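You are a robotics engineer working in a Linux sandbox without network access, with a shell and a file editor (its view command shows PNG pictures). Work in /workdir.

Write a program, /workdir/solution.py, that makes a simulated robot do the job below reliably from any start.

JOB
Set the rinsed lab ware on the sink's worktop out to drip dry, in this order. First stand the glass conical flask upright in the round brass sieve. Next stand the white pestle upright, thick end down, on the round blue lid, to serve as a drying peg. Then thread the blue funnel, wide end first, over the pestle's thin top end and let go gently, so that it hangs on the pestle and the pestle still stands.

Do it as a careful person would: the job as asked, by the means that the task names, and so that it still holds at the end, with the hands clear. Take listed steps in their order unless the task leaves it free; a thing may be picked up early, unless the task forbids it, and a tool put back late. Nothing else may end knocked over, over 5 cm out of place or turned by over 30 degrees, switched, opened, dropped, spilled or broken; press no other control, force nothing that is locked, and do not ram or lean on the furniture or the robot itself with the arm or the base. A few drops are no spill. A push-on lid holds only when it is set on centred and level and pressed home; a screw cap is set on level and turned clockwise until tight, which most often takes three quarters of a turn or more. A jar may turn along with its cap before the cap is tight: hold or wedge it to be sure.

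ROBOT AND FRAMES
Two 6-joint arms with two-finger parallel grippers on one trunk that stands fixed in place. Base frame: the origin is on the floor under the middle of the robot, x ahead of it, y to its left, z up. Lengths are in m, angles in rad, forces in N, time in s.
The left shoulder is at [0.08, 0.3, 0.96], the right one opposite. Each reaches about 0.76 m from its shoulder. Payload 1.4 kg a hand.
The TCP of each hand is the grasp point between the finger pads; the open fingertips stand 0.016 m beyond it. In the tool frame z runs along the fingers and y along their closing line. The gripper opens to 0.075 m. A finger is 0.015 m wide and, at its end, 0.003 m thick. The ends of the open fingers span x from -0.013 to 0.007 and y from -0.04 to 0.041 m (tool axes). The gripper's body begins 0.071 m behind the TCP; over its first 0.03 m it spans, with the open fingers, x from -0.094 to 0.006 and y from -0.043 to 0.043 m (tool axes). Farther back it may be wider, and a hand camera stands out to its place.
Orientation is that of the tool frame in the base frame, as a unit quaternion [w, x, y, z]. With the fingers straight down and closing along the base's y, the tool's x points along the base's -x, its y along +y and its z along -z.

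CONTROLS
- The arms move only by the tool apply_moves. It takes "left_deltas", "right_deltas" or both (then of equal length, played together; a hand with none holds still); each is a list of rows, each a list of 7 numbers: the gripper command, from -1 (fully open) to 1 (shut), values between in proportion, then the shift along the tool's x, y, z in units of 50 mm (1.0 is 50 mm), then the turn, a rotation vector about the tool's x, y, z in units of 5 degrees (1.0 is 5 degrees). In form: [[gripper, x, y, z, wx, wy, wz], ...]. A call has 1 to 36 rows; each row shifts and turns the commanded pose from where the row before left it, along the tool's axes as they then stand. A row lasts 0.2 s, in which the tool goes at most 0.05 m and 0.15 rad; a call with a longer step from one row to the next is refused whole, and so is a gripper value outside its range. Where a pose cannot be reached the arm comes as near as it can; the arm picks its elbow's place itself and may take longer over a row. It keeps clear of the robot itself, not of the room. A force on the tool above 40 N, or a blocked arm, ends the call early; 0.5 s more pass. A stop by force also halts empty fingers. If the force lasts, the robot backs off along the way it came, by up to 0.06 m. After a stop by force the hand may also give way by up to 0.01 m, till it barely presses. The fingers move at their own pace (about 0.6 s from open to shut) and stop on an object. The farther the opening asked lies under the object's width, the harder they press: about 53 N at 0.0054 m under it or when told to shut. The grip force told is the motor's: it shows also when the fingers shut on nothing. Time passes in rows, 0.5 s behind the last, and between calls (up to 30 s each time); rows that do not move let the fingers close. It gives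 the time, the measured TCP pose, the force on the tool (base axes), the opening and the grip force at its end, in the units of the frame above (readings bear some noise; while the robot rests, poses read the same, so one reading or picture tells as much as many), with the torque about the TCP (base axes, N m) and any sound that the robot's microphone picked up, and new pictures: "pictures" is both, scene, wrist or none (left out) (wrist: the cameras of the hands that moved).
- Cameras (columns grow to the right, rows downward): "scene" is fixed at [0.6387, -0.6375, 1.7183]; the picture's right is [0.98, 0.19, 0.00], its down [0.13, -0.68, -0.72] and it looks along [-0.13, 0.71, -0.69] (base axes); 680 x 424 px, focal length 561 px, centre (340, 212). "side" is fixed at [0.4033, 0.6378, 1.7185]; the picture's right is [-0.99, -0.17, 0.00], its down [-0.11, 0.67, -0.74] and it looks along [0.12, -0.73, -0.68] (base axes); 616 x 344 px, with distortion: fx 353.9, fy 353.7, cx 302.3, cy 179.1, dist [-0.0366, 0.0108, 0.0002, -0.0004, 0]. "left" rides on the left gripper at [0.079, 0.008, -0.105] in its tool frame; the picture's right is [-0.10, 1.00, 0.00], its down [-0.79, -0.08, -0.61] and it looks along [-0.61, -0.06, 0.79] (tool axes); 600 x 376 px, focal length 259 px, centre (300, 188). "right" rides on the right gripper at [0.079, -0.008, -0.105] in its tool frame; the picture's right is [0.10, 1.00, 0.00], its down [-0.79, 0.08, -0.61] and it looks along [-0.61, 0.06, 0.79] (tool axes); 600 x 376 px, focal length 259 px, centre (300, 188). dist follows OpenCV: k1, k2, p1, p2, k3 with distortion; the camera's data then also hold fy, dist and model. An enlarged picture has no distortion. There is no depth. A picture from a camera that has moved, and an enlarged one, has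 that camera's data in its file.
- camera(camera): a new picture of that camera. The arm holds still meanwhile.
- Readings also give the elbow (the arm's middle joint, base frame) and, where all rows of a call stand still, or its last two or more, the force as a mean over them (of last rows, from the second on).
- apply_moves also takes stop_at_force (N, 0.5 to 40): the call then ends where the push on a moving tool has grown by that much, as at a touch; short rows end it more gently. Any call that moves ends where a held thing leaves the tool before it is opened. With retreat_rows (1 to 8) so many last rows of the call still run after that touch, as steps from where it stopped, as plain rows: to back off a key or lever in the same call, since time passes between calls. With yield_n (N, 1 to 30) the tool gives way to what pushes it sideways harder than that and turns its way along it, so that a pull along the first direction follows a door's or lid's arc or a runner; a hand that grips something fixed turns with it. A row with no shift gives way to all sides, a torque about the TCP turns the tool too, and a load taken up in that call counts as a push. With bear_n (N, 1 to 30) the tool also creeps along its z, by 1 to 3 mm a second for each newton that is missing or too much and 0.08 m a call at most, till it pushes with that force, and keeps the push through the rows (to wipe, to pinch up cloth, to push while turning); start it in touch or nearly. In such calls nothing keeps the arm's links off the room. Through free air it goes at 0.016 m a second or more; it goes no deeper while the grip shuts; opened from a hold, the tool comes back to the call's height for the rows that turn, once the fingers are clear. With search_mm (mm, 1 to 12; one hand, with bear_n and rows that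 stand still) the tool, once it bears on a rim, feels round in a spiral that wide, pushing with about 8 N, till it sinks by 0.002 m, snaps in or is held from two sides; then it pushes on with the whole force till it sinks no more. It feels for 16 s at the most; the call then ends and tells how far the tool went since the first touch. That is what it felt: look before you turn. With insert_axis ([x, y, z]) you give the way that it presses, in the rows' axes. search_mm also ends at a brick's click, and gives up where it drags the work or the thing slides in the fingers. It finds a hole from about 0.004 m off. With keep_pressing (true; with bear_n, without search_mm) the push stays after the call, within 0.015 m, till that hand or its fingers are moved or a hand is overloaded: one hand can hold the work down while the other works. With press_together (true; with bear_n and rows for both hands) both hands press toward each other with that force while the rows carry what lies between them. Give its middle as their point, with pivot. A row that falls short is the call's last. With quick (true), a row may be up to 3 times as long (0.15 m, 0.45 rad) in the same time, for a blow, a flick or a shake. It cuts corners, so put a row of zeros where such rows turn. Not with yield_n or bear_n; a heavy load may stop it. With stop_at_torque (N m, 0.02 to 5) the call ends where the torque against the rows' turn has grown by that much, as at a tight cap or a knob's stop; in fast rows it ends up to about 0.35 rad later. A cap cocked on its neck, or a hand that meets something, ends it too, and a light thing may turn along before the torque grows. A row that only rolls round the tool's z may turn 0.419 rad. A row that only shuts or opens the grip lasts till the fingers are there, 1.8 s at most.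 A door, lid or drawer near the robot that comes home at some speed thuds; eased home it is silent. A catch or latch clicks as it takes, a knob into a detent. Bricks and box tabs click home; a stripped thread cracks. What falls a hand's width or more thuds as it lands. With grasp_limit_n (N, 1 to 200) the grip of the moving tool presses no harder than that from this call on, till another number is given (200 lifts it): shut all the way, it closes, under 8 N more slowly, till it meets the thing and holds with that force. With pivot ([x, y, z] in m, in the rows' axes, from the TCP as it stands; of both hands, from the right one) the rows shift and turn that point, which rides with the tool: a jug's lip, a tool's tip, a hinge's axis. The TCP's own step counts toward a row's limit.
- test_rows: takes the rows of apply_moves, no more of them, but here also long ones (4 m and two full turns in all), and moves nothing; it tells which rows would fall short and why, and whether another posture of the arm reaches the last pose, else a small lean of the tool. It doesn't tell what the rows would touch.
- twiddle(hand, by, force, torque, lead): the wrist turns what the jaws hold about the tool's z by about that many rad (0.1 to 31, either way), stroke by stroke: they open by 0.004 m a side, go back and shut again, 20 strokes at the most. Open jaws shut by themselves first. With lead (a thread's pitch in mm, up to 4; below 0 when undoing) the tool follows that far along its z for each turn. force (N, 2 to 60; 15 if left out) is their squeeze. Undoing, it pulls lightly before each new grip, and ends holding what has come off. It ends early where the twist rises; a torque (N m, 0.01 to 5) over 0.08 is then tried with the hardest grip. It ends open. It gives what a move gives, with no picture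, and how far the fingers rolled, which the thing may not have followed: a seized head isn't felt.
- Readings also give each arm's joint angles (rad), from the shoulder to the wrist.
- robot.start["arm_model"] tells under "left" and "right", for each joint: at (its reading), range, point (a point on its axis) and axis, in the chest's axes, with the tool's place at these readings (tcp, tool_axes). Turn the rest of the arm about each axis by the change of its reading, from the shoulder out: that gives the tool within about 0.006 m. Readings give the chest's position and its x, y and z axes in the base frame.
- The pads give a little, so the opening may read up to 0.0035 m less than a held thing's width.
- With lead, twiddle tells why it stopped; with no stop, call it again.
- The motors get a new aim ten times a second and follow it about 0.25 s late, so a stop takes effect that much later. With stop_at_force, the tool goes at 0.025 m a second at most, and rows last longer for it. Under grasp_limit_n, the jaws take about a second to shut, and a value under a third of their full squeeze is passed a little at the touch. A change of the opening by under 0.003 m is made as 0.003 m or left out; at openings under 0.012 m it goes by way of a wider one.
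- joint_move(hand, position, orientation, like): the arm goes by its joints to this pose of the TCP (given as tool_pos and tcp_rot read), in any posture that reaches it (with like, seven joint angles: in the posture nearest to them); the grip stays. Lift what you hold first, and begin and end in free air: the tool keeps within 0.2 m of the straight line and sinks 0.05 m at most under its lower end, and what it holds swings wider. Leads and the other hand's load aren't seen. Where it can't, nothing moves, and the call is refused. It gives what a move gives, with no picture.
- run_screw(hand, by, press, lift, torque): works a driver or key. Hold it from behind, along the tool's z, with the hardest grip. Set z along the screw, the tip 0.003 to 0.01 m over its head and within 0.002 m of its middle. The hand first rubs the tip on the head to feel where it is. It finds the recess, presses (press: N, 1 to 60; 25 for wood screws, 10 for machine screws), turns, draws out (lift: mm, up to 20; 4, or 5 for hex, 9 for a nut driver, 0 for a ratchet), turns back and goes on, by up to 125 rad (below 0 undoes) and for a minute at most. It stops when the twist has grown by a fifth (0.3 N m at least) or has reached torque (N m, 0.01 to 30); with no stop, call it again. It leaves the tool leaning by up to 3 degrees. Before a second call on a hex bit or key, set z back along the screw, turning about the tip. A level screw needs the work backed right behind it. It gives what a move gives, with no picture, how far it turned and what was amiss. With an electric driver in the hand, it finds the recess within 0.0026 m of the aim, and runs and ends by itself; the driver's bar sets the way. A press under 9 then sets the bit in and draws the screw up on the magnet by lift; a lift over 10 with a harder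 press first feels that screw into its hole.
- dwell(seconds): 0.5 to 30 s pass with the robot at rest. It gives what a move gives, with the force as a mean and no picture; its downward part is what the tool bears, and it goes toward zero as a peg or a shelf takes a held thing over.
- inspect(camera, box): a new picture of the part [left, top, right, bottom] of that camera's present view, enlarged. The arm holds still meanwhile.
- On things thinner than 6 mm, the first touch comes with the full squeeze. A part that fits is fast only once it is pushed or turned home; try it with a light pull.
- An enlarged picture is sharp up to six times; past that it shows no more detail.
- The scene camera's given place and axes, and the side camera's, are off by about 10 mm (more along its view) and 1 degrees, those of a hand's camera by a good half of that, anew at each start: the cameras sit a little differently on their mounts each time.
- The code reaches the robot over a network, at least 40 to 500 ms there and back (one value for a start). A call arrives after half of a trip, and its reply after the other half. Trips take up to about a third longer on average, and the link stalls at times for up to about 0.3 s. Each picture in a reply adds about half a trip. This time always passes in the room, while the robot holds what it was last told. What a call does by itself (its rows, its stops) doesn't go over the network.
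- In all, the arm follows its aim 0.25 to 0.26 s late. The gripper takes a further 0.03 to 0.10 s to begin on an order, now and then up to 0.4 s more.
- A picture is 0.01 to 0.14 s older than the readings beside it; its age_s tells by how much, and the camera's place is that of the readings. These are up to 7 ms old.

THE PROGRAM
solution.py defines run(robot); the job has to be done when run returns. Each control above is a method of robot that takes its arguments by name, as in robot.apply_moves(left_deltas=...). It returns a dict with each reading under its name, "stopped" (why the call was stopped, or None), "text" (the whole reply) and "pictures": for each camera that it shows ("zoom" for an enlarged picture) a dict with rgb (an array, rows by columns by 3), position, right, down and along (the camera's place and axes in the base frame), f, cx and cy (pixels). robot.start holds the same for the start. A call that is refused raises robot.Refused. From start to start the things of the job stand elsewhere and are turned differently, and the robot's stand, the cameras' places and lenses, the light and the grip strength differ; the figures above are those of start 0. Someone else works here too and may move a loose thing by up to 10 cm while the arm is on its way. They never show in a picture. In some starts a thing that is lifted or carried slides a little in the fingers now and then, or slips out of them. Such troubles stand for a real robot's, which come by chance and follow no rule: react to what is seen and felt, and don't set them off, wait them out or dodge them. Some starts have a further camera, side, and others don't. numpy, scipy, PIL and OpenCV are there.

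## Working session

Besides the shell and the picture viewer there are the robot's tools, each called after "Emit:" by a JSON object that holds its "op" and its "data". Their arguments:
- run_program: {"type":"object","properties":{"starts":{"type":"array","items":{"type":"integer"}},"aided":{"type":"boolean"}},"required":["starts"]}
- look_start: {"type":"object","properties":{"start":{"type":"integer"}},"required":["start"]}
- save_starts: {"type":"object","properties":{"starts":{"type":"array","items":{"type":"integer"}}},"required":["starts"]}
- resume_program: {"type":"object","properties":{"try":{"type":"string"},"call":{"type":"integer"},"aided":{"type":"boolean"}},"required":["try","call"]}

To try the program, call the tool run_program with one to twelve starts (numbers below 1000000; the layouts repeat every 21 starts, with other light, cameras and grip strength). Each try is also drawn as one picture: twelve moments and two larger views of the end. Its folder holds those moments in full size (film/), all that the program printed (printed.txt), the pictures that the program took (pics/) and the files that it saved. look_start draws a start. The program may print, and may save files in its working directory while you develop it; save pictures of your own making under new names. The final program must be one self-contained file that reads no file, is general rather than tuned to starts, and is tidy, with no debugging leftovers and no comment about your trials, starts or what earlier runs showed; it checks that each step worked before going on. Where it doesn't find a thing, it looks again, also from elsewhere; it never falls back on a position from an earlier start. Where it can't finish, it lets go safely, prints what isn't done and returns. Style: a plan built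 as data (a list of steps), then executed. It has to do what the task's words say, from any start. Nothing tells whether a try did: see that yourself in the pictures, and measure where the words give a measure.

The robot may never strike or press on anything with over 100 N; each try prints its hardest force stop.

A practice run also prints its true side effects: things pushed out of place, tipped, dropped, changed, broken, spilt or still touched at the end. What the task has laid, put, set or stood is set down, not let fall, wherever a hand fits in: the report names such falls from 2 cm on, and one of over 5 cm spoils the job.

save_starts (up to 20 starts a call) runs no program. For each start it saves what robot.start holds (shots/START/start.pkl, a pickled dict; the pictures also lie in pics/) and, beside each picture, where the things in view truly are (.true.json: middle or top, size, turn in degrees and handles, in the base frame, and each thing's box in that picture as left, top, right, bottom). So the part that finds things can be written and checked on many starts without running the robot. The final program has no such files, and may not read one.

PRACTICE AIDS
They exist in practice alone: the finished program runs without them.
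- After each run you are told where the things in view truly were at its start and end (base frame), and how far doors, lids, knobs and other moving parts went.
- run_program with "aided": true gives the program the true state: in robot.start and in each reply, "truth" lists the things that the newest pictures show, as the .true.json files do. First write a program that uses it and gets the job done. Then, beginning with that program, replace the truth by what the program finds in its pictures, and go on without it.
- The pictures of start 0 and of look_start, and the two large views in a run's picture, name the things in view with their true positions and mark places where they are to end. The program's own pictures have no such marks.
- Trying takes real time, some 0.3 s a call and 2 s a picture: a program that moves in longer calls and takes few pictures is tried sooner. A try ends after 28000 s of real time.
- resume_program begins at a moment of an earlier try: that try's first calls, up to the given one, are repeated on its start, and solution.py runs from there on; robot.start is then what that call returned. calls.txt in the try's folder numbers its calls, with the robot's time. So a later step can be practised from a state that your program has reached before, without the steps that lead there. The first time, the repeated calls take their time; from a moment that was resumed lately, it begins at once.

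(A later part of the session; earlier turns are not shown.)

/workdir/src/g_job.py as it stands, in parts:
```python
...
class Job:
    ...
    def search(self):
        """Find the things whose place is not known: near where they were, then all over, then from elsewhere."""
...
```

```bash
cd /workdir; cat src/e_plan.py src/f_sight.py
```

```text
STAND_OFF = 0.065
LIFT = 0.025
SKIM = 1.8  # a load passes so many times nearer over worktop and dishes than past other things
NEAR_ENOUGH = 0.745  # from this distance, an arm can take a thing with ease
DETOUR = 25  # the cost of setting a thing down on the way
IMPOSSIBLE = 1000
YAWS = np.radians([0, -10, 10, -20, 20, -32, 32, -45, 45])
PITCHES = np.radians([-12, -8, -4, 0, 4, 8, 14, 20, 26, 33, 41, 50])

# A stroke's side, the hand's pitch, roll and yaw, its height to spare, the first push's angle, the distance to end at.
STROKE_LIMITS = np.array([(-1, -0.5, 0.0, -0.3, 0.008, 0.4, NEAR_ENOUGH), (1, 0.1, 1.4, 0.6, 0.07, 1.0, 0.77)])

# A way to set a thing down: where its foot goes, where the fingers point, and from how high it comes.
Way = collections.namedtuple("Way", "cost foot yaw rise")


def clearance(arm, p, R, gap, things, load=None, other=None, skim=1.0):
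    """For tool poses: the arm's slack, the room round arm and load, and how far they stray off the working ground.

    The room is the least distance to things, worktop and other arm; that to worktop and dishes counts skim times.
    """
    slack, middles, radii = arm.balls(p, R, gap, load)
    hand, girth = middles[..., :-arm.LINK_BALLS, :], radii[:-arm.LINK_BALLS]
    room = skim * ((hand[..., 2] - girth).min(-1) - WORKTOP + 0.004)
    for thing in things:
        room = np.minimum(room, (skim if thing.room else 1) * (thing.distance(middles) - radii).min(-1))
    if other:
        _, theirs, _ = other.balls(other.p, other.R, other.gap)
        apart = np.linalg.norm(middles[..., ::5, None, :] - theirs[::6], axis=-1)
        room = np.minimum(room, apart.min((-1, -2)) - 0.09)
    stray = ((hand[..., ::3, :] @ arm.COMPASS.T + girth[::3, None]).max(-2) - arm.ground).max(-1)
    return slack, room, stray


def unease(slack, room, stray):
    """The cost of being near the arm's limits, near an obstacle, or out where anything may stand."""
    lack = np.maximum(-0.014 - slack, 0.003 - room)
    return (np.maximum(0.015 - slack, 0) / 0.01) ** 2 + (np.minimum(slack, 0) / 0.0015) ** 2 \
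        + (np.maximum(0.028 - room, 0) / 0.008) ** 2 + (np.maximum(stray - 0.08, 0) / 0.012) ** 2 \
        + IMPOSSIBLE * (lack > 0) * (1 + 100 * lack)


def improve(judge, tries, scale):
    """The cheapest of the tries, bettered by a random search in steps of about scale."""
    rng, best = np.random.default_rng(0), tries[:0]
    for shrink in (1, 0.7, 0.5, 0.35, 0.25, 0.15, 0):
        tries = np.concatenate([best, tries])
        best = tries[np.argsort(judge(tries))[:4]]
        tries = np.repeat(best, 15, 0)
        tries += shrink * scale * rng.normal(size=tries.shape) * rng.integers(2, size=tries.shape)
    return best[0]


def route(arm, goal, things, other):
    """A clear way for the arm and its load to the goal, low where it carries something."""
    load = (arm.inverse() @ arm.held).place(arm.held.skin()) if arm.held else None
    a, b = arm.to_polar(arm), arm.to_polar(goal)
    blend = np.array([np.interp(np.linspace(0, 4, 45), np.arange(5), row) for row in np.eye(5)]).T

    def poses(vias):
        ends = np.ones((len(vias), 1, 1))
        return arm.from_polar(blend @ np.concatenate([ends * a, vias, ends * b], 1))

    def judge(vias):
        p, R = poses(vias)
        slack, room, stray = clearance(arm, p, R, arm.gap, things, load, other, SKIM if arm.held else 1)
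        slack[:, [0, 1, -2, -1]], room[:, [0, -1]] = 1, 1
        steps = np.linalg.norm(np.diff(p, axis=1), axis=-1) + 0.1 * np.linalg.norm(np.diff(R, axis=1), axis=(-1, -2))
        worry = unease(slack + 0.002, room, stray)
        height = (p[:, 1:] + R[:, 1:] @ load.mean(0))[..., 2] - WORKTOP if arm.held else np.zeros_like(steps)
        cost = (steps * (1 + 10 * height + worry[:, 1:])).sum(1) + 0.02 * worry.max(1) + 6 * height.max(1)
        return cost, worry.max(1)

    straight = a + (b - a) * np.array([[0.25], [0.5], [0.75]])
    best, rng = straight[None], np.random.default_rng(0)
    if judge(best)[1][0] > 1:
        scale = np.array([0.12, 0.06, 0.05, 0.1, 0.0 if arm.held else 0.15, 0.0])
        vias = a + (b - a) * np.sort(rng.uniform(-0.4, 1.4, (240, 3, 1)).clip(0, 1), axis=1)
        vias[..., 0] += rng.normal(0, 0.12, (240, 1))
        vias[..., 1] -= rng.uniform(0, 0.2, (240, 1)) * rng.uniform(0, 1, (240, 3))
        vias[..., 2] = np.maximum(vias[..., 2], 1.0 + 0.25 * rng.uniform(0, 1, (240, 1)) ** (2 if arm.held else 1))
        best = np.concatenate([best, vias])
        for shrink in (1, 0.3) if arm.held else (1,):
            best = improve(lambda tries: judge(tries)[0], best, shrink * scale)[None]
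        if judge(best)[1][0] >= IMPOSSIBLE:
            raise Trouble(f"no clear way for the {arm.name} arm")
    p, R = poses(best)
    return [Body(*pose) for pose in zip(p[0, 1:-1], R[0, 1:-1])] + [goal]


def drawn_back(p, R, by):
    """Tool poses drawn back off a thing: along the fingers but never downward, and dipping where they were level."""
    x, y, z = np.moveaxis(R, -1, 0)
    dip = np.maximum(z[..., 2:] + 0.2, 0) * by / STAND_OFF
    return (p - by * unit(z - UP * np.maximum(z[..., 2:], 0)),
            np.stack([x * np.cos(dip) - z * np.sin(dip), y, z * np.cos(dip) + x * np.sin(dip)], -1))


def grip_pose(foot, yaw, grasp):
    """Tool poses on an upright thing; a grasp is (pitch, height on the thing, its axis' depth beyond the TCP)."""
    R = tool_axes(yaw, grasp[..., 0])
    return foot + grasp[..., 1:2] * UP - grasp[..., 2:3] * R[..., 2], R


def visit_cost(arm, p, R, rise, things, spare=0):
    """The cost of coming to tool poses with an open hand and of leaving them upward by rise, or the reverse."""
    places, axes = zip((p + rise * UP, R), *(drawn_back(p, R, by) for by in np.linspace(0, STAND_OFF, 4)))
    slack, room, stray = clearance(arm, np.array(places), np.array(axes), arm.FULL_GAP, things)
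    return unease(slack.min(0) - spare, room.min(0), stray.max(0))


def pick_costs(arm, thing, foot, things):
    """The possible grasps of a thing that stands at foot, each with its best yaw and its cost."""
    grasps = grid(PITCHES, thing.grips, np.linspace(-0.002, thing.shallow, 4))
    pitch, height, depth = grasps.T
    yaws = arm.bearing(foot) + YAWS
    costs = visit_cost(arm, *grip_pose(foot, yaws, grasps[:, None]), LIFT, things) + (YAWS / 0.5) ** 2
    total = costs.min(1) + ((pitch - 0.35) / 0.3) ** 2 + (height - thing.grips[0]) / 0.012 \
        + ((depth + 0.002) / 0.006) ** 2 + 5 * (depth / thing.shallow) ** 4 + 4 * arm.distance(foot)
    best = np.arange(0, len(grasps), 4) + total.reshape(-1, 4).argmin(1)
    best = best[total[best] < IMPOSSIBLE]
    return grasps[best], yaws[costs[best].argmin(1)], total[best]


def held_grasp(arm):
    """The grasp in which the arm really has its load."""
    axis, fingers, reach = arm.held.axis, arm.R[:, 2], arm.p - arm.held.p
    height, back = np.linalg.lstsq(np.c_[axis, fingers], reach, rcond=None)[0]
    return np.array([np.arcsin(-fingers @ axis), height, -back])


def upright_pose(arm, foot, yaw):
    """The tool's pose, pointing along yaw, at which its load stands upright at foot."""
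    spin = swing(arm.held.axis, UP)
    fingers = spin @ arm.R[:, 2]
    spin = turn((yaw - np.arctan2(fingers[1], fingers[0])) * UP) @ spin
    return Body(foot + spin @ (arm.p - arm.held.p), spin @ arm.R)


def place_costs(arm, grasps, feet, rise, things):
    """For each grasp and foot: the best yaw to set the thing down with, and its cost."""
    yaws = arm.bearing(feet)[:, None] + YAWS
    p, R = grip_pose(feet[:, None], yaws, grasps[:, None, None])
    cost = visit_cost(arm, p, R, rise, things, arm.LADEN) + (YAWS / 0.5) ** 2
    return yaws[np.arange(len(feet)), cost.argmin(2)], cost.min(2)


def seats(arm, support):
    """Feet for a thing on a support, their costs, and how far it has to rise to clear the support's top."""
    ring = heading(arm.bearing(support.p) + np.radians([180, 120, 240, 60, 300]))
    offsets = np.vstack([np.zeros(3), support.room / 2 * ring, support.room * ring][:3 if support.room else 1])
    cost = (np.linalg.norm(offsets, axis=1) / 0.015) ** 2
    return support.at(support.floor) + offsets, cost, support.height - support.floor + 0.016


def strokes(arm, hook, held, thing, things, choices):
    """Costs and tool poses of drawing a thing nearer with the rim of a hook, which has the pose held in the hand.

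    The hand turns so that the rim stands out beyond the fingers. It comes down beside the thing, and pushes it
    sideways and ever more towards the arm as the rim gets behind it. The rim has to touch it low, lest it tip.
    """
    side, pitch, roll, yaw, spare, first, end = np.clip(choices, *STROKE_LIMITS).T
    side, bearing = np.sign(side), arm.bearing(thing.p)
    R = tool_axes(bearing + side * yaw, pitch, -side * roll)
    hand, load = arm.hand_balls(0.015), held.place(hook.skin())
    high = spare - np.minimum((R[:, 2] @ hand[:, :3].T - hand[:, 3]).min(1), (R[:, 2] @ load.T).min(1) + 0.005)
    behind = np.minimum(first[:, None] + 0.15 * np.arange(6), 1.0)
    push, drift = (heading(bearing + side[:, None] * (np.pi / 2 + behind - lag)) for lag in (0, 0.12))
    drift = np.cumsum(drift, 1) - drift[:, :1]
    drift *= ((end - arm.distance(thing.p)) / (drift[:, -1] @ heading(bearing)))[:, None, None]
    rim = held.place(hook.width * heading(span(np.pi, 0.15)) + 0.006 * UP) @ np.swapaxes(R, -1, -2)
    touch = rim[:, None] + thing.radius(high[:, None] + rim[..., 2])[:, None, :, None] * push[:, :, None]
    touch = np.take_along_axis(touch, (touch @ push[..., None]).argmax(2)[..., None], 2)[:, :, 0]
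    R, at_thing = R[:, None], thing.p - touch * [1, 1, 0] + high[:, None, None] * UP
    off = -side[:, None, None] * heading(bearing + np.pi / 2) * [[0.03], [0.018]] + [0.08 * UP, 0 * UP]
    p = at_thing + drift
    p = np.concatenate([p[:, :1] + off, p, p[:, -1:] + off[:, ::-1]], 1)
    slack, room, stray = clearance(arm, p, R, 0.015, things, load)
    snag = clearance(arm, at_thing, R, 0.015, [thing], load[hook.skin()[:, 2] > 0.04])[1]
    passing = [other.offset(thing.p + drift) - other.width - thing.width for other in things]
    room = np.hstack([room, snag + 0.002, *passing])
    cost = unease(slack[:, 2:-2].min(1) - arm.LADEN, room.min(1), stray.max(1)) \
        + 2 * roll ** 2 + ((1 - first) / 0.2) ** 2 + ((end - NEAR_ENOUGH) / 0.012) ** 2 \
        + (np.maximum(high + touch[..., 2].max(1) - 0.05, 0) / 0.014) ** 2
    return cost, p, R


def best_stroke(*setting):
    """The best choice for strokes in this setting."""
    tries = np.random.default_rng(0).uniform(*STROKE_LIMITS, (600, 7))
    return improve(lambda choices: strokes(*setting, choices)[0], tries, np.ptp(STROKE_LIMITS, axis=0) / 5)[None]


def held_pose(grasp):
    """The pose in the tool frame of a thing in this grasp."""
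    return Body(*grip_pose(np.zeros(3), 0.0, grasp)).inverse()


def variances(shift, tilt):
    """A pose's covariance from its spread in mm and in degrees."""
    return np.diag(np.r_[np.ones(3) * shift / 1000, np.ones(3) * np.radians(tilt)] ** 2)


def carried(body, by):
    """How a small twist of the frame by moves a body that rides with it."""
    link = np.eye(6)
    link[:3, 3:] = np.cross(body.p - by.p, np.eye(3))
    return link


class Sight:
    """Where things, arms and cameras are, and how surely: a Kalman filter over their poses, fed by pictures."""
    EASE = ("sieve", "funnel", "lid", "flask", "pestle")

    def __init__(self, robot, arms):
        self.robot, self.arms = robot, arms
        hands = {arm.name: arm for arm in arms}
        cameras = [Camera(name, picture, hands.get(name)) for name, picture in robot.start["pictures"].items()]
        self.cameras = sorted(cameras, key=lambda camera: camera.rig in arms)
        self.things = {name: Thing(name) for name in self.EASE}
        self.known = []
        self.bodies = [camera.rig for camera in self.cameras] + list(self.things.values())
        self.doubt = np.zeros((6 * len(self.bodies),) * 2)
        for camera in self.cameras:
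            self.forget(camera.rig, variances(8, 3) if camera.rig in arms else variances(10, 0.8))

    def pick_out(self, body):
        """The matrix that takes a body's twist out of the twists of all."""
        return np.eye(len(self.doubt))[6 * self.bodies.index(body):][:6]

    def relation(self, body, frame):
        """The matrix that gives a body's twist against a frame."""
        return self.pick_out(body) - carried(body, frame) @ self.pick_out(frame)

    def between(self, body, frame):
        H = self.relation(body, frame)
        return H @ self.doubt @ H.T

    def loosen(self, body, noise, rider=None):
        G = self.pick_out(body) + (carried(rider, body).T @ self.pick_out(rider) if rider else 0)
        self.doubt += G.T @ noise @ G

    def forget(self, body, noise):
        keep = 1 - self.pick_out(body).sum(0)
        self.doubt *= np.outer(keep, keep)
        self.loosen(body, noise)

    def age(self):
        """Allow for the error that the arms' readings have gathered since the last look, and for slips."""
        for arm in self.arms:
            twist, arm.sighted = arm.sighted.twist_to(arm.read), arm.read
            way = np.linalg.norm(twist[:3]) + 0.25 * np.linalg.norm(twist[3:])
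            if way > 0.0005:
                self.loosen(arm, variances(min(0.7 + 30 * way, 7), min(0.2 + 5 * way, 1.5)), arm.held)
            if arm.held:
                slip = min(0.5 + 30 * way, 3)
                self.loosen(arm.held, variances(np.array([slip, slip, max(slip, min(400 * way - 3, 12))]), slip))
        for thing in self.known:
            self.loosen(thing, variances(np.array([0.5, 0.5, 0.1]), 0.02))
        for camera in self.cameras:
            self.loosen(camera.rig, variances(0.2, 0.01))

    def calibrate(self, camera):
        """Find from the fingers' edges how a hand's camera really sits."""
        fingers = Fingers(camera.rig)
        seen, _, evidence = self.view(camera, fingers.outline(None)[0], 0.02, ()).locate(fingers, variances(9, 0.4))
        if evidence > SEEN:
            camera.mount = seen.inverse() @ camera.eye

    def view(self, camera, points, margin, arms):
        """An enlarged picture of the points with a margin round them, or None."""
        box = camera.box((points[:, None] + margin * np.vstack([np.eye(3), -np.eye(3)])).reshape(-1, 3))
        return box and View(camera, self.robot.inspect(camera=camera.name, box=box)["pictures"]["zoom"], arms)

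    def update(self, view, thing):
        """Learn from one thing in one picture; gives the evidence that it is there."""
        rig = view.camera.rig
        H, before = self.relation(thing, rig), self.between(thing, rig)
        seen, after, evidence = view.locate(thing, before, self.besides(thing))
        if evidence > SEEN:
            gain, relative = self.doubt @ H.T @ np.linalg.inv(before), rig.inverse() @ seen
            for _ in range(3):
                for body, twist in zip(self.bodies, (gain @ thing.twist_to(rig @ relative)).reshape(-1, 6)):
                    body.put(body.moved(twist))
            self.doubt -= gain @ (before - after) @ gain.T
        return evidence

    def best_cameras(self, things, count, own=None):
        """The cameras that have the clearest view of the things, the working hand's own last."""
        def share(camera):
            view = View(camera, camera.first, self.arms)
            parts = [view.outline(thing, self.besides(thing), 40) for thing in things]
            return np.mean([free * view.project(points, tangents)[2].mean() if free else 0
                            for points, tangents, free in parts])

        shares = {camera: share(camera) for camera in self.cameras if camera.rig is not own}
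        best = [camera for camera in sorted(shares, key=shares.get, reverse=True)[:count] if shares[camera] > 0.1]
        return sorted(best, key=self.cameras.index) + [camera for camera in self.cameras if camera.rig is own]

    def besides(self, thing):
        return [other for other in self.known if other is not thing]

    def look(self, things, cameras):
        """Learn from pictures of these things; gives for each known thing the evidence that it is there."""
        self.age()
        votes = dict.fromkeys(sorted(self.known, key=lambda thing: self.EASE.index(thing.name)), 0.0)
        for camera in cameras:
            unsure = max(np.sqrt(np.trace(self.between(thing, camera.rig)[:3, :3])) for thing in things)
            view = self.view(camera, np.vstack([thing.place(thing.skin()) for thing in things]),
                             0.012 + 1.5 * unsure, self.arms)
            for thing in votes:
                if view and votes[thing] > -0.2:
                    votes[thing] += self.update(view, thing)
        return votes

    def stand(self, thing, foot, spread_mm):
        """Take a thing to stand upright about there, on the worktop or in the dish that lies there."""
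        dishes = [other for other in self.besides(thing) if other.room and other.offset(foot) < other.width]
        thing.put(Body([*foot[:2], dishes[0].at(dishes[0].floor)[2] if dishes else WORKTOP]))
        loose = 3 if dishes or thing.name == "sieve" else 1
        self.forget(thing, variances(np.array([spread_mm, spread_mm, 0.4 * loose]), 0.2 * loose))

    def confirm(self, thing, foot):
        """Look closely whether a thing stands about there; if it does not, nothing is learnt."""
        self.age()
        doubt, poses = self.doubt.copy(), [Body(body.p, body.R) for body in self.bodies]
        self.known = self.besides(thing) + [thing]
        self.stand(thing, foot, 12)
        if self.look([thing], self.best_cameras([thing], 4))[thing] > 0.15:
            return True
        self.known, self.doubt = self.besides(thing), doubt
        for body, pose in zip(self.bodies, poses):
            body.put(pose)
        return False

    def find(self, things, centre, radius):
        """Search the worktop round centre for standing things, with all cameras."""
        self.age()
        side = span(radius, 0.004)
        feet = grid(side + centre[0], side + centre[1], [WORKTOP])
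        inside = (np.linalg.norm(feet - centre, axis=1) < radius) & (feet[:, 0] > 0.3) & (feet[:, 0] < 1.0)
        region = feet[inside][::7]
        views = [self.view(camera, np.vstack([region, region + 0.14 * UP]), 0.04, self.arms) for camera in self.cameras]
        for thing in things:
            total = np.zeros(len(feet))
            for view in filter(None, views):
                found = np.full(len(feet), -1.0)
                found[inside] = view.sweep(thing, feet[inside])
                unsure = 0.002 + min(np.sqrt(np.trace(self.between(other, view.camera.rig)[:3, :3]))
                                     for other in self.known or [thing])
                slack = -0.04 * (span(2.5 * unsure, 0.004) / unsure) ** 2
                found = grey_dilation(found.reshape(len(side), -1), structure=slack[None])
                total += grey_dilation(found, structure=slack[:, None]).ravel()
            for other in self.known:
                if thing.room or not other.room:
                    total[other.offset(feet) < other.width + thing.width - 0.01] = -np.inf
            for _ in range(3):
                foot = feet[total.argmax()]
                if total.max() < 0.1 or self.confirm(thing, foot):
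                    break
                total[np.linalg.norm(feet - foot, axis=1) < 0.035] = -np.inf
```

```bash
cd /workdir; cat src/c_view.py; cat dev/hook.py; cat dev/sum.py; cat dev/ed.py; cat dev/show.sh; ls runs | tail -40
```

```text
class Camera:
    """A camera on its rig: an arm, or a stand of its own."""

    def __init__(self, name, picture, arm=None):
        axes = Rotation.from_matrix(np.c_[picture["right"], picture["down"], picture["along"]]).as_matrix()
        eye = Body(picture["position"], axes)
        self.name, self.first, self.rig = name, picture, arm or eye
        self.mount = self.rig.inverse() @ eye
        self.f, self.centre = picture["f"], np.array([picture["cx"], picture["cy"]])
        self.size = np.array(picture["rgb"].shape[1::-1])

    @property
    def eye(self):
        return self.rig @ self.mount

    def box(self, points):
        """The part of its picture to enlarge for these points; None where they are out of view."""
        q = self.eye.inverse().place(points)
        uv = self.centre + self.f * q[:, :2] / np.maximum(q[:, 2:], 1e-3)
        low, high = np.clip([uv.min(0), uv.max(0)], 0, self.size)
        if (high - low).min() < 8:
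            return None
        half = self.size / 2 * np.clip(((high - low) / self.size).max(), 0.18, 0.98)
        middle = np.clip((low + high) / 2, half, self.size - half)
        return np.r_[middle - half, middle + half].astype(int).tolist()


class View:
    """A picture; it holds as long as its camera stays where it is."""
    COARSE = 4

    def __init__(self, camera, picture, arms=()):
        self.camera, self.f = camera, picture["f"]
        self.centre = np.array([picture["cx"], picture["cy"]]) - 0.5
        self.image = picture["rgb"].astype(np.float32)
        self.size = np.array(self.image.shape[1::-1])
        self.fields = {}
        self.clear = self.clear_depth(arms)

    def clear_depth(self, arms):
        """Over a coarse grid of pixels: how far the view is free of the arms."""
        eye = self.camera.eye
        cols, rows = np.meshgrid(*[np.arange(self.COARSE // 2, n + self.COARSE, self.COARSE) for n in self.size])
        rays = unit(np.dstack([(np.dstack([cols, rows]) - self.centre) / self.f, np.ones(cols.shape)]))
        depth = np.full(cols.shape, np.inf)
        for arm in arms:
            _, middles, radii = arm.balls(arm.p, arm.R, arm.gap)
            for middle, radius in zip(eye.inverse().place(middles), radii):
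                if np.linalg.norm(middle) > radius + 0.028:
                    along = rays @ middle
                    hit = (along > 0) & (middle @ middle - along ** 2 < radius ** 2)
                    depth[hit] = np.minimum(depth, along * rays[..., 2])[hit]
        depth[[0, -2, -1]] = depth[:, [0, -2, -1]] = 0
        return depth

    def project(self, points, tangents):
        """For edge points: their pixels, the edges' normals in the picture, and whether they are in sight."""
        eye = self.camera.eye
        q, t = ((points - eye.p) @ eye.R).astype(np.float32), (tangents @ eye.R).astype(np.float32)
        flat = q[..., :2] / np.maximum(q[..., 2:], 1e-3)
        uv = self.centre + self.f * flat
        normals = unit(t[..., :2] - flat * t[..., 2:])[..., ::-1] * [1, -1]
        col, row = np.moveaxis(np.clip(uv, 0, self.size - 1).astype(int) // self.COARSE, -1, 0)
        return uv, normals, (q[..., 2] > 0.02) & (q[..., 2] < self.clear[row, col])

    def scale(self, point):
        """Pixels to the metre at a point."""
        eye = self.camera.eye
        return self.f / max((point - eye.p) @ eye.R[:, 2], 0.05)

    def field(self, blur):
        """The edges as vectors of twice their normals' angle, up to 1 long, blurred by so many pixels."""
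        level = max(0, int(round(2 * np.log2(blur))))
        if level not in self.fields:
            blur = 2 ** (level / 2)
            smooth = cv2.GaussianBlur(self.image, (0, 0), max(0.7, 0.4 * blur))
            gx, gy = (cv2.Sobel(smooth, cv2.CV_32F, *order) for order in ((1, 0), (0, 1)))
            tensor = np.dstack([(gx * gx - gy * gy).sum(2), 2 * (gx * gy).sum(2), (gx * gx + gy * gy).sum(2)])
            tensor = cv2.GaussianBlur(tensor, (0, 0), 0.7 * blur)
            self.fields[level] = tensor[..., :2] / (tensor[..., 2:] + 1.5 * np.median(tensor[..., 2]) + 1)
        return self.fields[level]

    def evidence(self, points, tangents, blur, least=0.25):
        """For outlines: above 0 where the picture shows them, below 0 where it should and does not."""
        uv, n, shown = self.project(points, tangents)
        col, row = np.moveaxis(np.clip(uv + 0.5, 0, self.size - 1).astype(int), -1, 0)
        edge = self.field(blur)[row, col]
        agree = edge[..., 0] * (n[..., 0] ** 2 - n[..., 1] ** 2) + edge[..., 1] * 2 * n[..., 0] * n[..., 1]
        return ((agree - least) * shown).mean(-1)

    def edges(self, uv, normals, reach, band):
        """The nearest strong edge, or band of edges, along each normal: its offset in pixels and its strength."""
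        pad = int(6 + 4 * band)
        across, along = np.arange(-2 * reach - pad, 2 * reach + pad + 1) / 2, np.arange(-3, 4) * 1.5
        spots = (uv[:, None, None] + across[:, None, None] * normals[:, None, None]
                 + along[:, None] * (normals[:, ::-1] * [1, -1])[:, None, None]).astype(np.float32)
        cut = cv2.remap(self.image, spots.reshape(len(uv), -1, 2), None, cv2.INTER_LINEAR,
                        borderMode=cv2.BORDER_REPLICATE).reshape(*spots.shape[:3], 3).mean(2)
        slope = np.linalg.norm(gaussian_filter1d(cut, 2, axis=1, order=1), axis=2)
        slope = gaussian_filter1d(slope, 2 * band + 0.1, axis=1)[:, pad - 1:1 - pad]
        a, b, c, across = slope[:, :-2], slope[:, 1:-1], slope[:, 2:], across[pad:-pad]
        merit = ((b >= a) & (b > c)) * np.sqrt(b) * np.exp(-(across / reach) ** 2)
        best = np.arange(len(uv)), merit.argmax(1)
        offset = across[best[1]] + 0.25 * (a - c)[best] / np.minimum((a - 2 * b + c)[best], -1e-6)
        return offset, b[best] * (merit[best] > 0)

    def sweep(self, thing, feet):
        """The evidence for the thing standing upright at each of these feet (of one height)."""
        model, eye = Thing(thing.name, (0, 0, 0)), self.camera.eye.p - feet
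        ring = np.round(np.log(np.hypot(eye[:, 0], eye[:, 1]) + 0.02) / 0.2)
        found = np.zeros(len(feet))
        for k in np.unique(ring):
            at = np.flatnonzero(ring == k)
            points, tangents = model.outline(np.array([np.exp(0.2 * k) - 0.02, 0, eye[0, 2]]), 60)
            blur = 0.003 * self.scale(feet[at].mean(0))
            for part in np.array_split(at, len(at) // 3000 + 1):
                spin = turn(-np.arctan2(eye[part, 1], eye[part, 0])[:, None] * UP)
                found[part] = self.evidence(points @ spin + feet[part, None], tangents @ spin, min(blur, 4))
        return found

    def outline(self, model, others, count):
        """A model's edges, less those behind the others, and the share of them that this leaves."""
        eye = self.camera.eye.p
        points, tangents = model.outline(eye, count)
        free = np.ones(len(points), bool)
        for other in others:
            free &= ~other.hides(eye, points)
        return points[free], tangents[free], free.mean()

    def seek(self, model, root, others):
        """The likeliest pose of a model by random search, as multiples of the columns of root."""
        points, tangents, _ = self.outline(model, others, 60)
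        scale, rng = self.scale(points.mean(0)), np.random.default_rng(0)
        unsure = np.linalg.norm(root[:3]) + 0.08 * np.linalg.norm(root[3:])
        tries = 1.25 * rng.normal(size=(int(np.clip(3e7 * unsure ** 2, 200, 8000)), 6))
        best = np.zeros((1, 6))
        for blur, keep in ((0.003, 60), (0.002, 30), (0.002, 10), (0.0012, 5), (0.0012, 1)):
            tries = np.vstack([best, tries])
            twists = tries @ root.T
            spin = turn(-twists[:, 3:])
            merit = self.evidence((points - model.p) @ spin + model.p + twists[:, None, :3], tangents @ spin,
                                  blur * scale) - 0.005 * (tries ** 2).sum(1)
            best = tries[np.argsort(-merit)[:keep]]
            size = (len(best) * min(25, len(tries) // keep + 10), 6)
            tries = best[rng.integers(len(best), size=size[0])] \
                + min(0.6, 3 * blur / unsure) * rng.normal(size=size) * rng.uniform(0.2, 1.5, (size[0], 1))
        return best[0]

    def locate(self, model, doubt, others=()):
        """Fit a model whose pose has the covariance doubt. Gives the fitted model, its covariance, the evidence."""
        root, eye = np.linalg.cholesky(doubt), self.camera.eye
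        points, tangents, share = self.outline(model, others, 60)
        if share < 0.15 or share * self.project(points, tangents)[2].mean() < 0.15:
            return model, doubt, 0.0
        x, scale = self.seek(model, root, others), self.scale(points.mean(0))
        error = np.hypot(0.3, (0.0004 + 0.5 * model.band) * scale)
        for reach in np.array([0.0025, 0.0018, 0.0012, 0.0012]) + model.band:
            reach, guess = max(2, round(reach * scale)), model.moved(root @ x)
            points, tangents, share = self.outline(guess, others, 140)
            uv, n, shown = self.project(points, tangents)
            if shown.sum() < 12:
                return model, doubt, 0.0
            offset, strength = self.edges(uv, n, reach, model.band * scale)
            q = eye.inverse().place(points)
            slope = (np.c_[n, -(n * q[:, :2]).sum(1) / q[:, 2]] * self.f / q[:, 2:]) @ eye.R.T
            swell = np.sign(((points - guess.middle) * slope).sum(1))
            J = np.c_[np.c_[slope, np.cross(points - guess.p, slope)] @ root, 0.7 * error * swell]
            trust = shown * strength ** 2 / (strength ** 2 + 0.5) / error ** 2 / 8
            step = np.zeros(7)
            for width in (1.0, 0.7, 0.5, 0.5):
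                weight = trust / (1 + ((offset - J @ step) / (width * reach)) ** 2) ** 2
                unsure = np.linalg.inv(J.T @ (J * weight[:, None]) + np.eye(7))
                step = unsure @ (J.T @ (weight * offset) - np.r_[x, 0])
            x = x + step[:6]
        evidence = share * self.evidence(points, tangents, 0.0012 * scale, model.faintest)
        return model.moved(root @ x), root @ unsure[:6, :6] @ root.T, float(evidence)


# ---------------- development hook ----------------
import pickle, time, traceback
FULL={'flask':'conical flask','sieve':'test sieve','pestle':'porcelain pestle','lid':'quicklime tub lid','funnel':'funnel'}
HALF={'flask':.0725,'sieve':.025,'pestle':.06,'lid':.006,'funnel':.0625}
np.set_printoptions(precision=1,suppress=True,linewidth=200)
DEV=dict(n=0,truth={},tilt={},calls=[],out=None,pics=0,job=None,rows=[],draw=True,t=0)
def say(*a): print('%3d'%DEV['n'],*a,file=DEV['out'],flush=True)
class Spy:
    def __init__(s,r): s.r=r; s.start=r.start; s.Refused=r.Refused; s.take(r.start)
    def take(s,r):
        DEV['t']=r.get('clock',DEV['t'])
        for t in r.get('truth',[]):
            for k,n in FULL.items():
                if t['name']==n and 'centre' in t:
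                    p=np.array(t['centre'])
                    if k=='funnel': p-=0.01*heading(np.radians(t.get('yaw',0)))
                    j=DEV['job']
                    if j and k in DEV['truth'] and not any(a.held is j.things[k] for a in j.arms) and np.linalg.norm(p-DEV['truth'][k])>.0035:
                        say('  TRUE MOVE',k,(p-DEV['truth'][k])*1000,'tilt',t.get('tilt'),'to',p*1000,'hands',[int(1000*np.linalg.norm(a.p-DEV['truth'][k])) for a in j.arms])
                    DEV['truth'][k]=p; DEV['tilt'][k]=t.get('tilt')
    def __getattr__(s,name):
        def f(**k):
            r=getattr(s.r,name)(**k); DEV['n']+=1; s.take(r); DEV['pics']+=len(r.get('pictures') or ())
            DEV['calls'].append((name,k,dict(r,pictures={c:dict(p,rgb=None) for c,p in (r.get('pictures') or {}).items()})))
            if r.get('stopped') or 'sound' in r: say('  STOP',r.get('stopped'),r.get('sound'))
            return r
        return f
def wrap(cls,name,before=None,after=None):
    f=getattr(cls,name)
    def g(s,*a,**k):
        if before: before(s,*a,**k)
        try: r=f(s,*a,**k)
        except Trouble as e:
            if not getattr(e,'told',0): e.told=1; say('  TROUBLE',e)
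            raise
        if after: after(s,r,*a,**k)
        return r
    setattr(cls,name,g)
EV=[]
def rel(j,a,b):
    T=DEV['truth']
    return (a.at(HALF[a.name])-b.at(HALF[b.name])-T[a.name]+T[b.name])*1000 if a.name in T and b.name in T else ''
def after_look(S,votes,things,cams):
    j=DEV['job']; o=[]
    for v in dict.fromkeys(e[0] for e in EV):
        o.append(v.camera.name[:2]+':'+','.join('%s%d'%(t.name[:2],100*e) for w,t,e in EV if w is v and e))
        if DEV['draw']:
            im=v.image.astype(np.uint8)[...,::-1].copy()
            for th in S.known:
                P,T,_=v.outline(th,S.besides(th),120)
                uv,n,ok=v.project(P,T)
                for u in uv[ok]: cv2.circle(im,tuple(np.round(u*16).astype(int)),12,(0,0,255),-1,cv2.LINE_AA,4)
            cv2.putText(im,'%d %s'%(v.n,o[-1]),(4,14),0,.5,(0,255,255),1); cv2.imwrite('o%03d.jpg'%v.n,im,[1,80])
    EV.clear(); th=things[0] if len(things)<3 else None; x=''
    if th and len(S.known)>1:
        ref=things[1] if len(things)>1 else S.things['lid' if th.name!='lid' and S.things['lid'] in S.known else 'sieve']
        if ref is not th: x='%s err%s sd%s tilt%.1f/%s'%(th.name,rel(j,th,ref),np.sqrt(np.diag(S.between(th,ref))[:3])*1000,th.tilt,DEV['tilt'].get(th.name))
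        if len(things)>1: x+=' at%s'%((th.p-ref.at(ref.floor))*1000)
    if cams and cams[-1].rig in j.arms:
        a=cams[-1].rig; x+=' arm%s%s'%(np.round((a.p-a.read.p)*1000),np.degrees(rotvec_of(a.read.R.T@a.R)))
        DEV['rows'].append((DEV['n'],a.name,a.read.p,a.read.R,a.p,a.R,a.held and a.held.name,a.lead,{k:(t.at(HALF[k]),DEV['truth'].get(k)) for k,t in S.things.items() if t in S.known}))
    say(' '.join(o),x)
wrap(Sight,'update',after=lambda s,r,v,t:EV.append((v,t,r)))
wrap(Sight,'view',after=lambda s,r,*a:r and setattr(r,'n',DEV['n']))
wrap(Sight,'look',after=after_look)
wrap(Sight,'find',before=lambda s,t,c,r:say('FIND',[x.name for x in t],r))
wrap(Sight,'confirm',after=lambda s,r,t,f:say('  confirm',t.name,r,f*1000,'true',DEV['truth'].get(t.name,0)*1000))
wrap(Job,'wake',before=lambda s:DEV.update(job=s))
wrap(Job,'choose',after=lambda s,r,t,u,arms:say('PICK' if len(arms)>1 else 'again',t.name,r[0].name,'r%.3f'%np.hypot(*(t.p-r[0].base)[:2]),'pitch%.0f'%np.degrees(r[1][0]),r[1][1:]*1000,'yaw%.0f'%np.degrees(r[2]-r[0].bearing(t.p))))
wrap(Job,'place',before=lambda s,a,w,u=None,st=0:say('PLACE',a.held.name,u and u.name,'gap%.1f'%(a.gap*1000),held_grasp(a)*[57.3,1000,1000],'cost%.0f'%w.cost))
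_strokes=strokes
def strokes(arm,hook,held,thing,things,ch):
    c,p,R=_strokes(arm,hook,held,thing,things,ch)
    if arm.held and len(ch)==1: say('stroke',arm.name,'r%.0f cost%.0f'%(1e3*arm.distance(thing.p),c[0]),np.clip(ch[0],*STROKE_LIMITS)*[1,57,57,57,1e3,57,1e3],'z%.0f'%(1e3*p[0,2,2]),'shift',(p[0,-1]-p[0,0])*1e3)
    return c,p,R
wrap(Job,'let_go',before=lambda s,a:say('LET GO'))
for _n in('check','travel','search','pick','perch','withdraw','draw_nearer'): wrap(Job,_n)
wrap(Arm,'slide',after=lambda s,r,g,*a,**k:say('   slide miss',s.twist_to(g)*[1e3,1e3,1e3,57,57,57],'lead',s.lead*[1e3,1e3,1e3,57,57,57]))
_run=run
def run(robot):
    DEV['out']=open('out.txt','w'); t0=time.time()
    spy=Spy(robot)
    if 'NOSIDE' in globals(): spy.start=dict(spy.start,pictures={k:v for k,v in spy.start['pictures'].items() if k!='side'})
    if 'RESUME' in globals():
        spy.start=pickle.load(open('/workdir/runs/%s/log.pkl'%RESUME[0],'rb'))['start']; init=Job.__init__
        def resumed(s,r):
            init(s,r)
            for a in s.arms: a.note(robot.start); a.aim=Body(*RESUME[1][a.name]); a.sighted=a.read
        Job.__init__=resumed
    try: _run(spy)
    except Exception: say(traceback.format_exc()); print(traceback.format_exc()[-600:])
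    finally:
        say('END sim %.0f real %.0f cpu %.0f pics %d'%(DEV['t'],time.time()-t0,time.process_time(),DEV['pics']))
        pickle.dump(dict(start=spy.start,calls=DEV['calls'],rows=DEV['rows']),open('log.pkl','wb'))
import sys,re,glob
def tidy(l): return re.sub(r' \]',']',re.sub(r'\[ ','[',re.sub(r' +',' ',l.strip())))
def short(x): return re.sub(r"stopped in row (\d+) \(\w+ hand\): the (force|held)[^;]*; the commanded pose is now the measured one",r"\2@\1",x)
for pat in sys.argv[1:]:
  for d in sorted(glob.glob('/workdir/runs/'+pat)):
    L=[short(tidy(l)) for l in open(d+'/out.txt')]; print('==',d.split('/')[-1]); o=[]
    for i,l in enumerate(L):
        if 'LET GO' in l:
            m=re.search(r'err(\S+ \S+ \S+) .*(tilt\S+)( at\[.*?\])?',L[i-1]); o.append('GO '+(' '.join(x or '' for x in m.groups()) if m else '?'))
        elif 'confirm' in l:
            if 'False' in l: o.append(l)
        elif 'FIND' in l:
            if int(l.split()[0])>8: o.append(l)
        elif 'PICK' in l: o.append('\n'+l.replace('PICK ',''))
        elif re.search('TRUE MOVE|TROUBLE|STOP|END|Error',l): o.append(l)
        elif 'PLACE' in l and ' None' in l: o.append(l)
    print(" | ".join(o).replace("the flask cannot be taken to the sieve from where it is","DEADEND").replace("\n"," ") if "-v" in sys.argv else " | ".join(x.strip() for x in o if not x.startswith("GO") and "FIND" not in x and not re.search(r"^.\d+ (pestle|funnel) ",x,re.S)).replace("the flask cannot be taken to the sieve from where it is","DEADEND"))
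A,B,C,D,E,F,G=['/workdir/src/'+x+'.py' for x in('a_head','b_things','c_view','d_arm','e_plan','f_sight','g_job')]
def sub(f,a,b,n=1):
    s=open(f).read(); assert s.count(a)>=1,(f,a)
    if n==1: assert s.count(a)==1,(f,a,s.count(a))
    open(f,'w').write(s.replace(a,b))
def between(f,a,b,new):
    s=open(f).read(); assert s.count(a)==1,(f,a); i=s.index(a); j=s.index(b,i+1) if b else len(s)
    open(f,'w').write(s[:i]+new+s[j:])
# show.sh run from to
awk -v a=$2 -v b=$3 '$1>=a && $1<=b' /workdir/runs/$1/out.txt | sed -E 's/ +/ /g; s/\[ /[/g; s/ \]/]/g' | cut -c1-200
024_start76
024_start82
024_start83
024_start87
024_start97
025_start42
025_start45
025_start47
025_start48
025_start51
025_start52
025_start54
025_start58
025_start59
025_start69
025_start70
025_start79
026_start45
027_start45
028_start45
029_start45
030_start52
031_start1
031_start45
031_start51
031_start52
031_start54
031_start62
031_start63
031_start66
031_start68
031_start76
031_start80
031_start81
032_start68
033_start68
034_start68
035_start62
036_start62
037_start68
```

```bash
cd /workdir; cat dev/rp.py; for r in 032_start68 033_start68 034_start68 035_start62 036_start62 037_start68; do echo == $r; head -c 1200 runs/$r/printed.txt; done
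```

```text
# rp.py RUN first last LIMIT UNDER DOWN : write a solution.py that replays logged calls with another grip
import sys,pickle,re
run,a,b,limit,under,down=sys.argv[1],int(sys.argv[2]),int(sys.argv[3]),*map(float,sys.argv[4:7])
L=pickle.load(open('/workdir/runs/%s/log.pkl'%run,'rb'))
calls=[(n,k) for n,k,r in L['calls'][a-1:b] if n=='apply_moves']
calls.append(("apply_moves",dict(left_deltas=[[r[0]]+[x*.5 for x in r[1:]] for r in calls[-1][1]["left_deltas"]])))
w=L['calls'][a-1][2]['left_finger_gap']
open('/workdir/solution.py','w').write('''
import numpy as np
from scipy.spatial.transform import Rotation
CALLS=%r
def run(robot):
    limit,under,down,w=%r
    g=1-2*(w-under/1000)/.075 if under else 1.0
    if down:
        q=robot.start['left_tcp_rot']; R=Rotation.from_quat([*q[1:],q[0]]).as_matrix()
        robot.apply_moves(left_deltas=[[-1,*(R.T@[0,0,-down/150]).tolist(),0,0,0]]*3)
    for i,(n,k) in enumerate(CALLS):
        rows=[[g if r[0]>.99 else r[0],*r[1:]] for r in k.get('left_deltas',[])]
        if not rows: continue
        r=robot.apply_moves(left_deltas=rows,**(dict(grasp_limit_n=limit) if limit else {}))
        print(len(rows),r['left_tool_pos'],r['left_finger_gap'],r['left_grasp_force'],(r['stopped'] or '')[:17])
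        if r['stopped']: break
    robot.dwell(seconds=2)
'''%(calls,(limit,under,down,w)))
== 032_start68
1 [0.8007, 0.1232, 1.0503] 0.0362 19.8 
8 [0.795, 0.1256, 1.0692] 0.0362 19.8 
9 [0.7514, 0.1352, 1.1371] 0.0326 0.1 stopped in row 7 
== 033_start68
1 [0.8005, 0.1236, 1.0536] 0.0364 10.2 
8 [0.7947, 0.1264, 1.0756] 0.0364 9.9 
9 [0.7384, 0.1529, 1.1156] 0.0364 10.0 
9 [0.712, 0.168, 1.1373] 0.0364 11.0 
== 034_start68
1 [0.8007, 0.1235, 1.0505] 0.0359 49.7 
8 [0.7947, 0.1257, 1.07] 0.0359 49.4 
9 [0.7385, 0.1534, 1.1139] 0.0359 49.5 
9 [0.7116, 0.1679, 1.1372] 0.0359 50.5 
== 035_start62
1 [0.8021, 0.154, 1.0359] 0.0363 28.5 
9 [0.7972, 0.155, 1.0688] 0.0363 28.7 
9 [0.7664, 0.2287, 1.1275] 0.0335 0.1 stopped in row 9 
== 036_start62
1 [0.8018, 0.154, 1.036] 0.0363 28.2 
9 [0.7976, 0.1555, 1.0645] 0.0363 28.1 
9 [0.7663, 0.2303, 1.1143] 0.0363 28.9 
9 [0.7465, 0.2688, 1.1409] 0.0363 28.5 
== 037_start68
1 [0.8009, 0.1231, 1.0502] 0.0361 24.5 
8 [0.795, 0.1259, 1.0694] 0.0361 24.7 
9 [0.7626, 0.1281, 1.1345] 0.0323 0.0 stopped in row 6 
```

```bash
cd /workdir; cp -r src dev/src_031; python - <<'E'
import glob,json,pickle,numpy as np
X={}
for f in glob.glob('shots/*/pics/*scene*.true.json')+glob.glob('shots/*/*scene*.true.json'):
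    t=json.load(open(f)); t=t if isinstance(t,list) else t.get('things',t)
    for o in t:
        if 'centre' in o: X.setdefault(o['name'],[]).append(o['centre'])
for k,v in X.items():
    v=np.array(v); print(k,len(v),v.min(0),v.max(0))
G={}
for d in glob.glob('runs/02[45]*')+glob.glob('runs/031*'):
    L=pickle.load(open(d+'/log.pkl','rb'))
    for n,k,r in L['calls']:
        if n=='apply_moves':
            for s in('left','right'):
                rows=k.get(s+'_deltas')
                if rows and len(rows)==1 and rows[0][0]>.99 and not any(rows[0][1:]): G.setdefault(d[-2:],[]).append((round(r[s+'_finger_gap']*1e3,1),r[s+'_grasp_force']))
for k,v in list(G.items())[:14]: print(k,v)
E
```

```text
conical flask 40 [ 0.61  -0.223  0.982] [0.831 0.399 0.982]
test sieve 40 [0.449 0.053 0.935] [0.76  0.567 0.937]
porcelain pestle 40 [ 0.474 -0.272  0.97 ] [0.792 0.224 0.97 ]
quicklime tub lid 40 [ 0.377 -0.08   0.916] [0.628 0.323 0.916]
funnel 40 [ 0.395 -0.277  0.972] [0.666 0.248 0.972]
lime remover bottle 15 [ 0.666 -0.418  1.045] [ 0.748 -0.115  1.045]
lime remover bottle trigger 7 [ 0.692 -0.217  1.135] [ 0.712 -0.141  1.135]
cupboard door 9 [0.493 0.3   0.515] [0.493 0.3   0.515]
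72 [(36.4, 58.1), (35.6, 57.9), (18.0, 57.5), (15.8, 58.0)]
73 [(35.4, 60.1), (17.8, 59.9), (16.7, 59.7)]
52 [(35.8, 59.4), (35.6, 59.6), (17.2, 60.2), (16.9, 60.3)]
59 [(36.1, 54.1), (17.9, 53.9), (16.7, 54.4)]
83 [(36.3, 50.0), (18.0, 50.2), (16.4, 50.2)]
74 [(36.0, 50.0), (17.4, 49.9), (16.7, 50.1)]
67 [(35.9, 55.3), (36.6, 55.6), (18.1, 56.0), (16.6, 56.2)]
70 [(35.3, 49.2), (18.3, 50.0), (16.8, 50.4)]
51 [(15.3, 57.6), (36.9, 58.0), (35.7, 57.9), (17.7, 58.3), (15.9, 58.0), (35.4, 57.7), (35.4, 57.8), (18.0, 57.9), (15.6, 57.7)]
82 [(15.1, 57.2), (35.8, 56.4), (17.2, 56.9), (16.4, 57.3)]
75 [(34.8, 55.8), (36.3, 55.6), (17.8, 55.6), (16.6, 55.6)]
69 [(36.5, 56.3), (18.2, 56.8), (16.5, 56.6)]
48 [(36.3, 56.8), (18.2, 57.1), (16.5, 57.4)]
68 [(36.0, 49.7), (35.4, 49.6), (17.2, 49.4), (16.6, 49.7), (35.9, 49.9)]
```

```bash
cd /workdir; grep -n "confirm flask\|FIND\|TROUBLE\|PICK" runs/031_start68/out.txt | sed -E 's/ +/ /g' | cut -c1-150 | tail -42; grep -B1 "confirm flask True" runs/031_start68/out.txt | sed -E 's/ +/ /g' | cut -c1-150; python - <<'E'
import glob,re,collections
import numpy as np
V=collections.defaultdict(list)
for f in glob.glob('/workdir/runs/02[3-5]*/out.txt')+glob.glob('/workdir/runs/031*/out.txt'):
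    L=open(f).read().split('\n')
    for i,l in enumerate(L):
        m=re.search(r'confirm (\w+) True',l)
        if m:
            ev=[int(x) for x in re.findall(m[1][:2]+r'(-?\d+)',L[i-1].split(m[1])[0])]
            V[m[1]].append((sum(ev),f.split('/')[3],ev))
for k,v in V.items(): print(k,len(v),sorted(v)[:7])
E
```

```text
64:149 FIND ['flask'] 0.3
65:154 FIND ['flask'] 0.65
66:157 FIND ['flask'] 0.3
67:162 FIND ['flask'] 0.65
69:167 confirm flask False [ 308. -146. 910.] true [809. 252. 940.]
70:167 FIND ['flask'] 0.3
71:170 TROUBLE not found standing: flask
72:170 FIND ['flask'] 0.13
74:175 confirm flask False [ 310.7 -130.4 910. ] true [809. 252. 940.]
75:177 FIND ['flask'] 0.65
76:180 FIND ['flask'] 0.3
77:185 FIND ['flask'] 0.65
78:188 FIND ['flask'] 0.3
79:193 FIND ['flask'] 0.65
81:198 confirm flask False [ 312. -126. 910.] true [809. 252. 940.]
82:198 FIND ['flask'] 0.3
83:201 TROUBLE not found standing: flask
84:201 FIND ['flask'] 0.13
86:206 confirm flask False [ 310.7 -126.4 910. ] true [809. 252. 940.]
87:208 FIND ['flask'] 0.65
88:211 FIND ['flask'] 0.3
89:216 FIND ['flask'] 0.65
90:219 FIND ['flask'] 0.3
91:224 FIND ['flask'] 0.65
93:229 confirm flask False [ 308. -146. 910.] true [809. 252. 940.]
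95:232 confirm flask False [ 540. -130. 910.] true [809. 252. 940.]
97:234 confirm flask False [312. 170. 910.] true [809. 252. 940.]
98:234 FIND ['flask'] 0.3
99:237 TROUBLE not found standing: flask
100:237 FIND ['flask'] 0.13
102:242 confirm flask False [ 310.7 -130.4 910. ] true [809. 252. 940.]
103:244 FIND ['flask'] 0.65
104:247 FIND ['flask'] 0.3
105:252 FIND ['flask'] 0.65
106:255 FIND ['flask'] 0.3
107:260 FIND ['flask'] 0.65
109:265 confirm flask False [ 312. -126. 910.] true [809. 252. 940.]
111:268 confirm flask False [ 540. -130. 910.] true [809. 252. 940.]
113:270 confirm flask False [312. 162. 910.] true [809. 252. 940.]
114:270 FIND ['flask'] 0.3
116:276 confirm flask False [ 538.6 -131.2 910. ] true [809. 252. 940.]
117:276 TROUBLE not found standing: flask
 21 sc:si9,li6,fl39 ri:si8,fu7,li10,fl34 le:li8,fl27 flask err[ 0.1 -1.3 0.3] sd[0.9 1.8 0.6] tilt0.0/0 arm[ 5. -2. -2.][1. 0.9 0.5]
 21 confirm flask True [816. 118. 910.] true [807. 125. 982.]
--
 95 sc:fl19 le:fl1 flask err[-506.7 -380. 42.8] sd[2.9 4. 1.2] tilt0.0/99 arm[ 11. -7. -10.][1.8 1.8 0.4]
 95 confirm flask True [ 308. -146. 910.] true [809. 252. 940.]
--
131 sc:fl14 le:fl0 flask err[-506.5 -375.8 43. ] sd[2.6 3.8 1.2] tilt0.0/99 arm[ 5. 1. -9.][1.2 1.2 1. ]
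131 confirm flask True [ 312. -126. 910.] true [809. 252. 940.]
sieve 36 [(49, '025_start52', [29, 3, 17]), (50, '031_start52', [29, 3, 18]), (50, '031_start76', [26, 14, 10]), (52, '025_start70', [26, 26]), (69, '031_start62', [26, 20, 23]), (77, '024_start97', [22, 23, 21, 11]), (79, '031_start80', [25, 25, 29])]
funnel 38 [(60, '025_start48', [-2, 27, 35]), (69, '025_start52', [23, 32, 14]), (69, '025_start79', [32, 24, 13]), (71, '031_start62', [11, 26, 34]), (77, '025_start45', [29, 29, 19]), (77, '025_start58', [31, 23, 23]), (77, '031_start45', [29, 29, 19])]
lid 36 [(62, '025_start70', [32, 30]), (79, '031_start76', [27, 27, 25]), (89, '025_start58', [31, 31, 27]), (89, '031_start62', [34, 29, 26]), (90, '031_start63', [24, 33, 33]), (92, '025_start48', [31, 27, 34]), (92, '025_start79', [33, 32, 27])]
flask 51 [(14, '031_start68', [14, 0]), (20, '031_start68', [19, 1]), (47, '025_start48', [7, 13, 27]), (58, '025_start42', [34, 7, 17]), (59, '025_start51', [25, 34]), (63, '031_start80', [25, 14, 24]), (71, '024_start66', [39, 18, 14])]
pestle 37 [(39, '025_start59', [17, 13, 9]), (41, '031_start80', [17, 11, 13]), (47, '031_start81', [11, 10, 26]), (48, '031_start66', [23, 6, 19]), (49, '025_start70', [28, 19, 2]), (50, '024_start82', [7, 7, 11, 25]), (56, '031_start1', [20, 6, 30])]
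```

```bash
cd /workdir; python - <<'E'
import glob,re,collections
import numpy as np
V=[]
for f in sorted(glob.glob('/workdir/runs/0*/out.txt')):
    L=open(f).read().split('\n')
    for i,l in enumerate(L):
        m=re.search(r'confirm (\w+) True \[(.*?)\] true \[(.*?)\]',l)
        if m:
            ev=[int(x) for x in re.findall(m[1][:2]+r'(-?\d+)',L[i-1].split(m[1])[0])]
            a,b=[np.array(m[k].split(),float) for k in(2,3)]
            V.append((sum(ev),m[1],f.split('/')[3],ev,int(np.linalg.norm((a-b)[:2]))))
print(len(V))
for v in sorted(V)[:28]: print(v)
E
```

```text
423
(14, 'flask', '031_start68', [14, 0], 624)
(20, 'flask', '031_start68', [19, 1], 639)
(39, 'pestle', '025_start59', [17, 13, 9], 2)
(41, 'pestle', '031_start80', [17, 11, 13], 2)
(44, 'pestle', '016_start76', [15, 6, 19, 4], 4)
(47, 'flask', '025_start48', [7, 13, 27], 60)
(47, 'pestle', '031_start81', [11, 10, 26], 9)
(48, 'pestle', '031_start66', [23, 6, 19], 1)
(49, 'pestle', '025_start70', [28, 19, 2], 2)
(49, 'sieve', '025_start52', [29, 3, 17], 13)
(50, 'pestle', '024_start82', [7, 7, 11, 25], 11)
(50, 'sieve', '031_start52', [29, 3, 18], 11)
(50, 'sieve', '031_start76', [26, 14, 10], 17)
(52, 'sieve', '025_start70', [26, 26], 3)
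(53, 'pestle', '010_start4', [12, 23, 1, 17], 3)
(56, 'pestle', '031_start1', [20, 6, 30], 6)
(58, 'flask', '025_start42', [34, 7, 17], 69)
(58, 'pestle', '031_start81', [29, 13, 16], 7)
(59, 'flask', '025_start51', [25, 34], 23)
(59, 'pestle', '010_start19', [14, 17, 5, 23], 4)
(59, 'sieve', '016_start78', [29, 26, -7, 11], 24)
(60, 'funnel', '025_start48', [-2, 27, 35], 0)
(60, 'pestle', '011_start19', [13, 17, 5, 25], 3)
(60, 'pestle', '031_start45', [22, 17, 21], 9)
(61, 'pestle', '024_start76', [31, 9, 15, 6], 2)
(61, 'pestle', '025_start45', [22, 16, 23], 9)
(62, 'lid', '025_start70', [32, 30], 5)
(62, 'pestle', '016_start64', [13, 19, 2, 28], 6)
```

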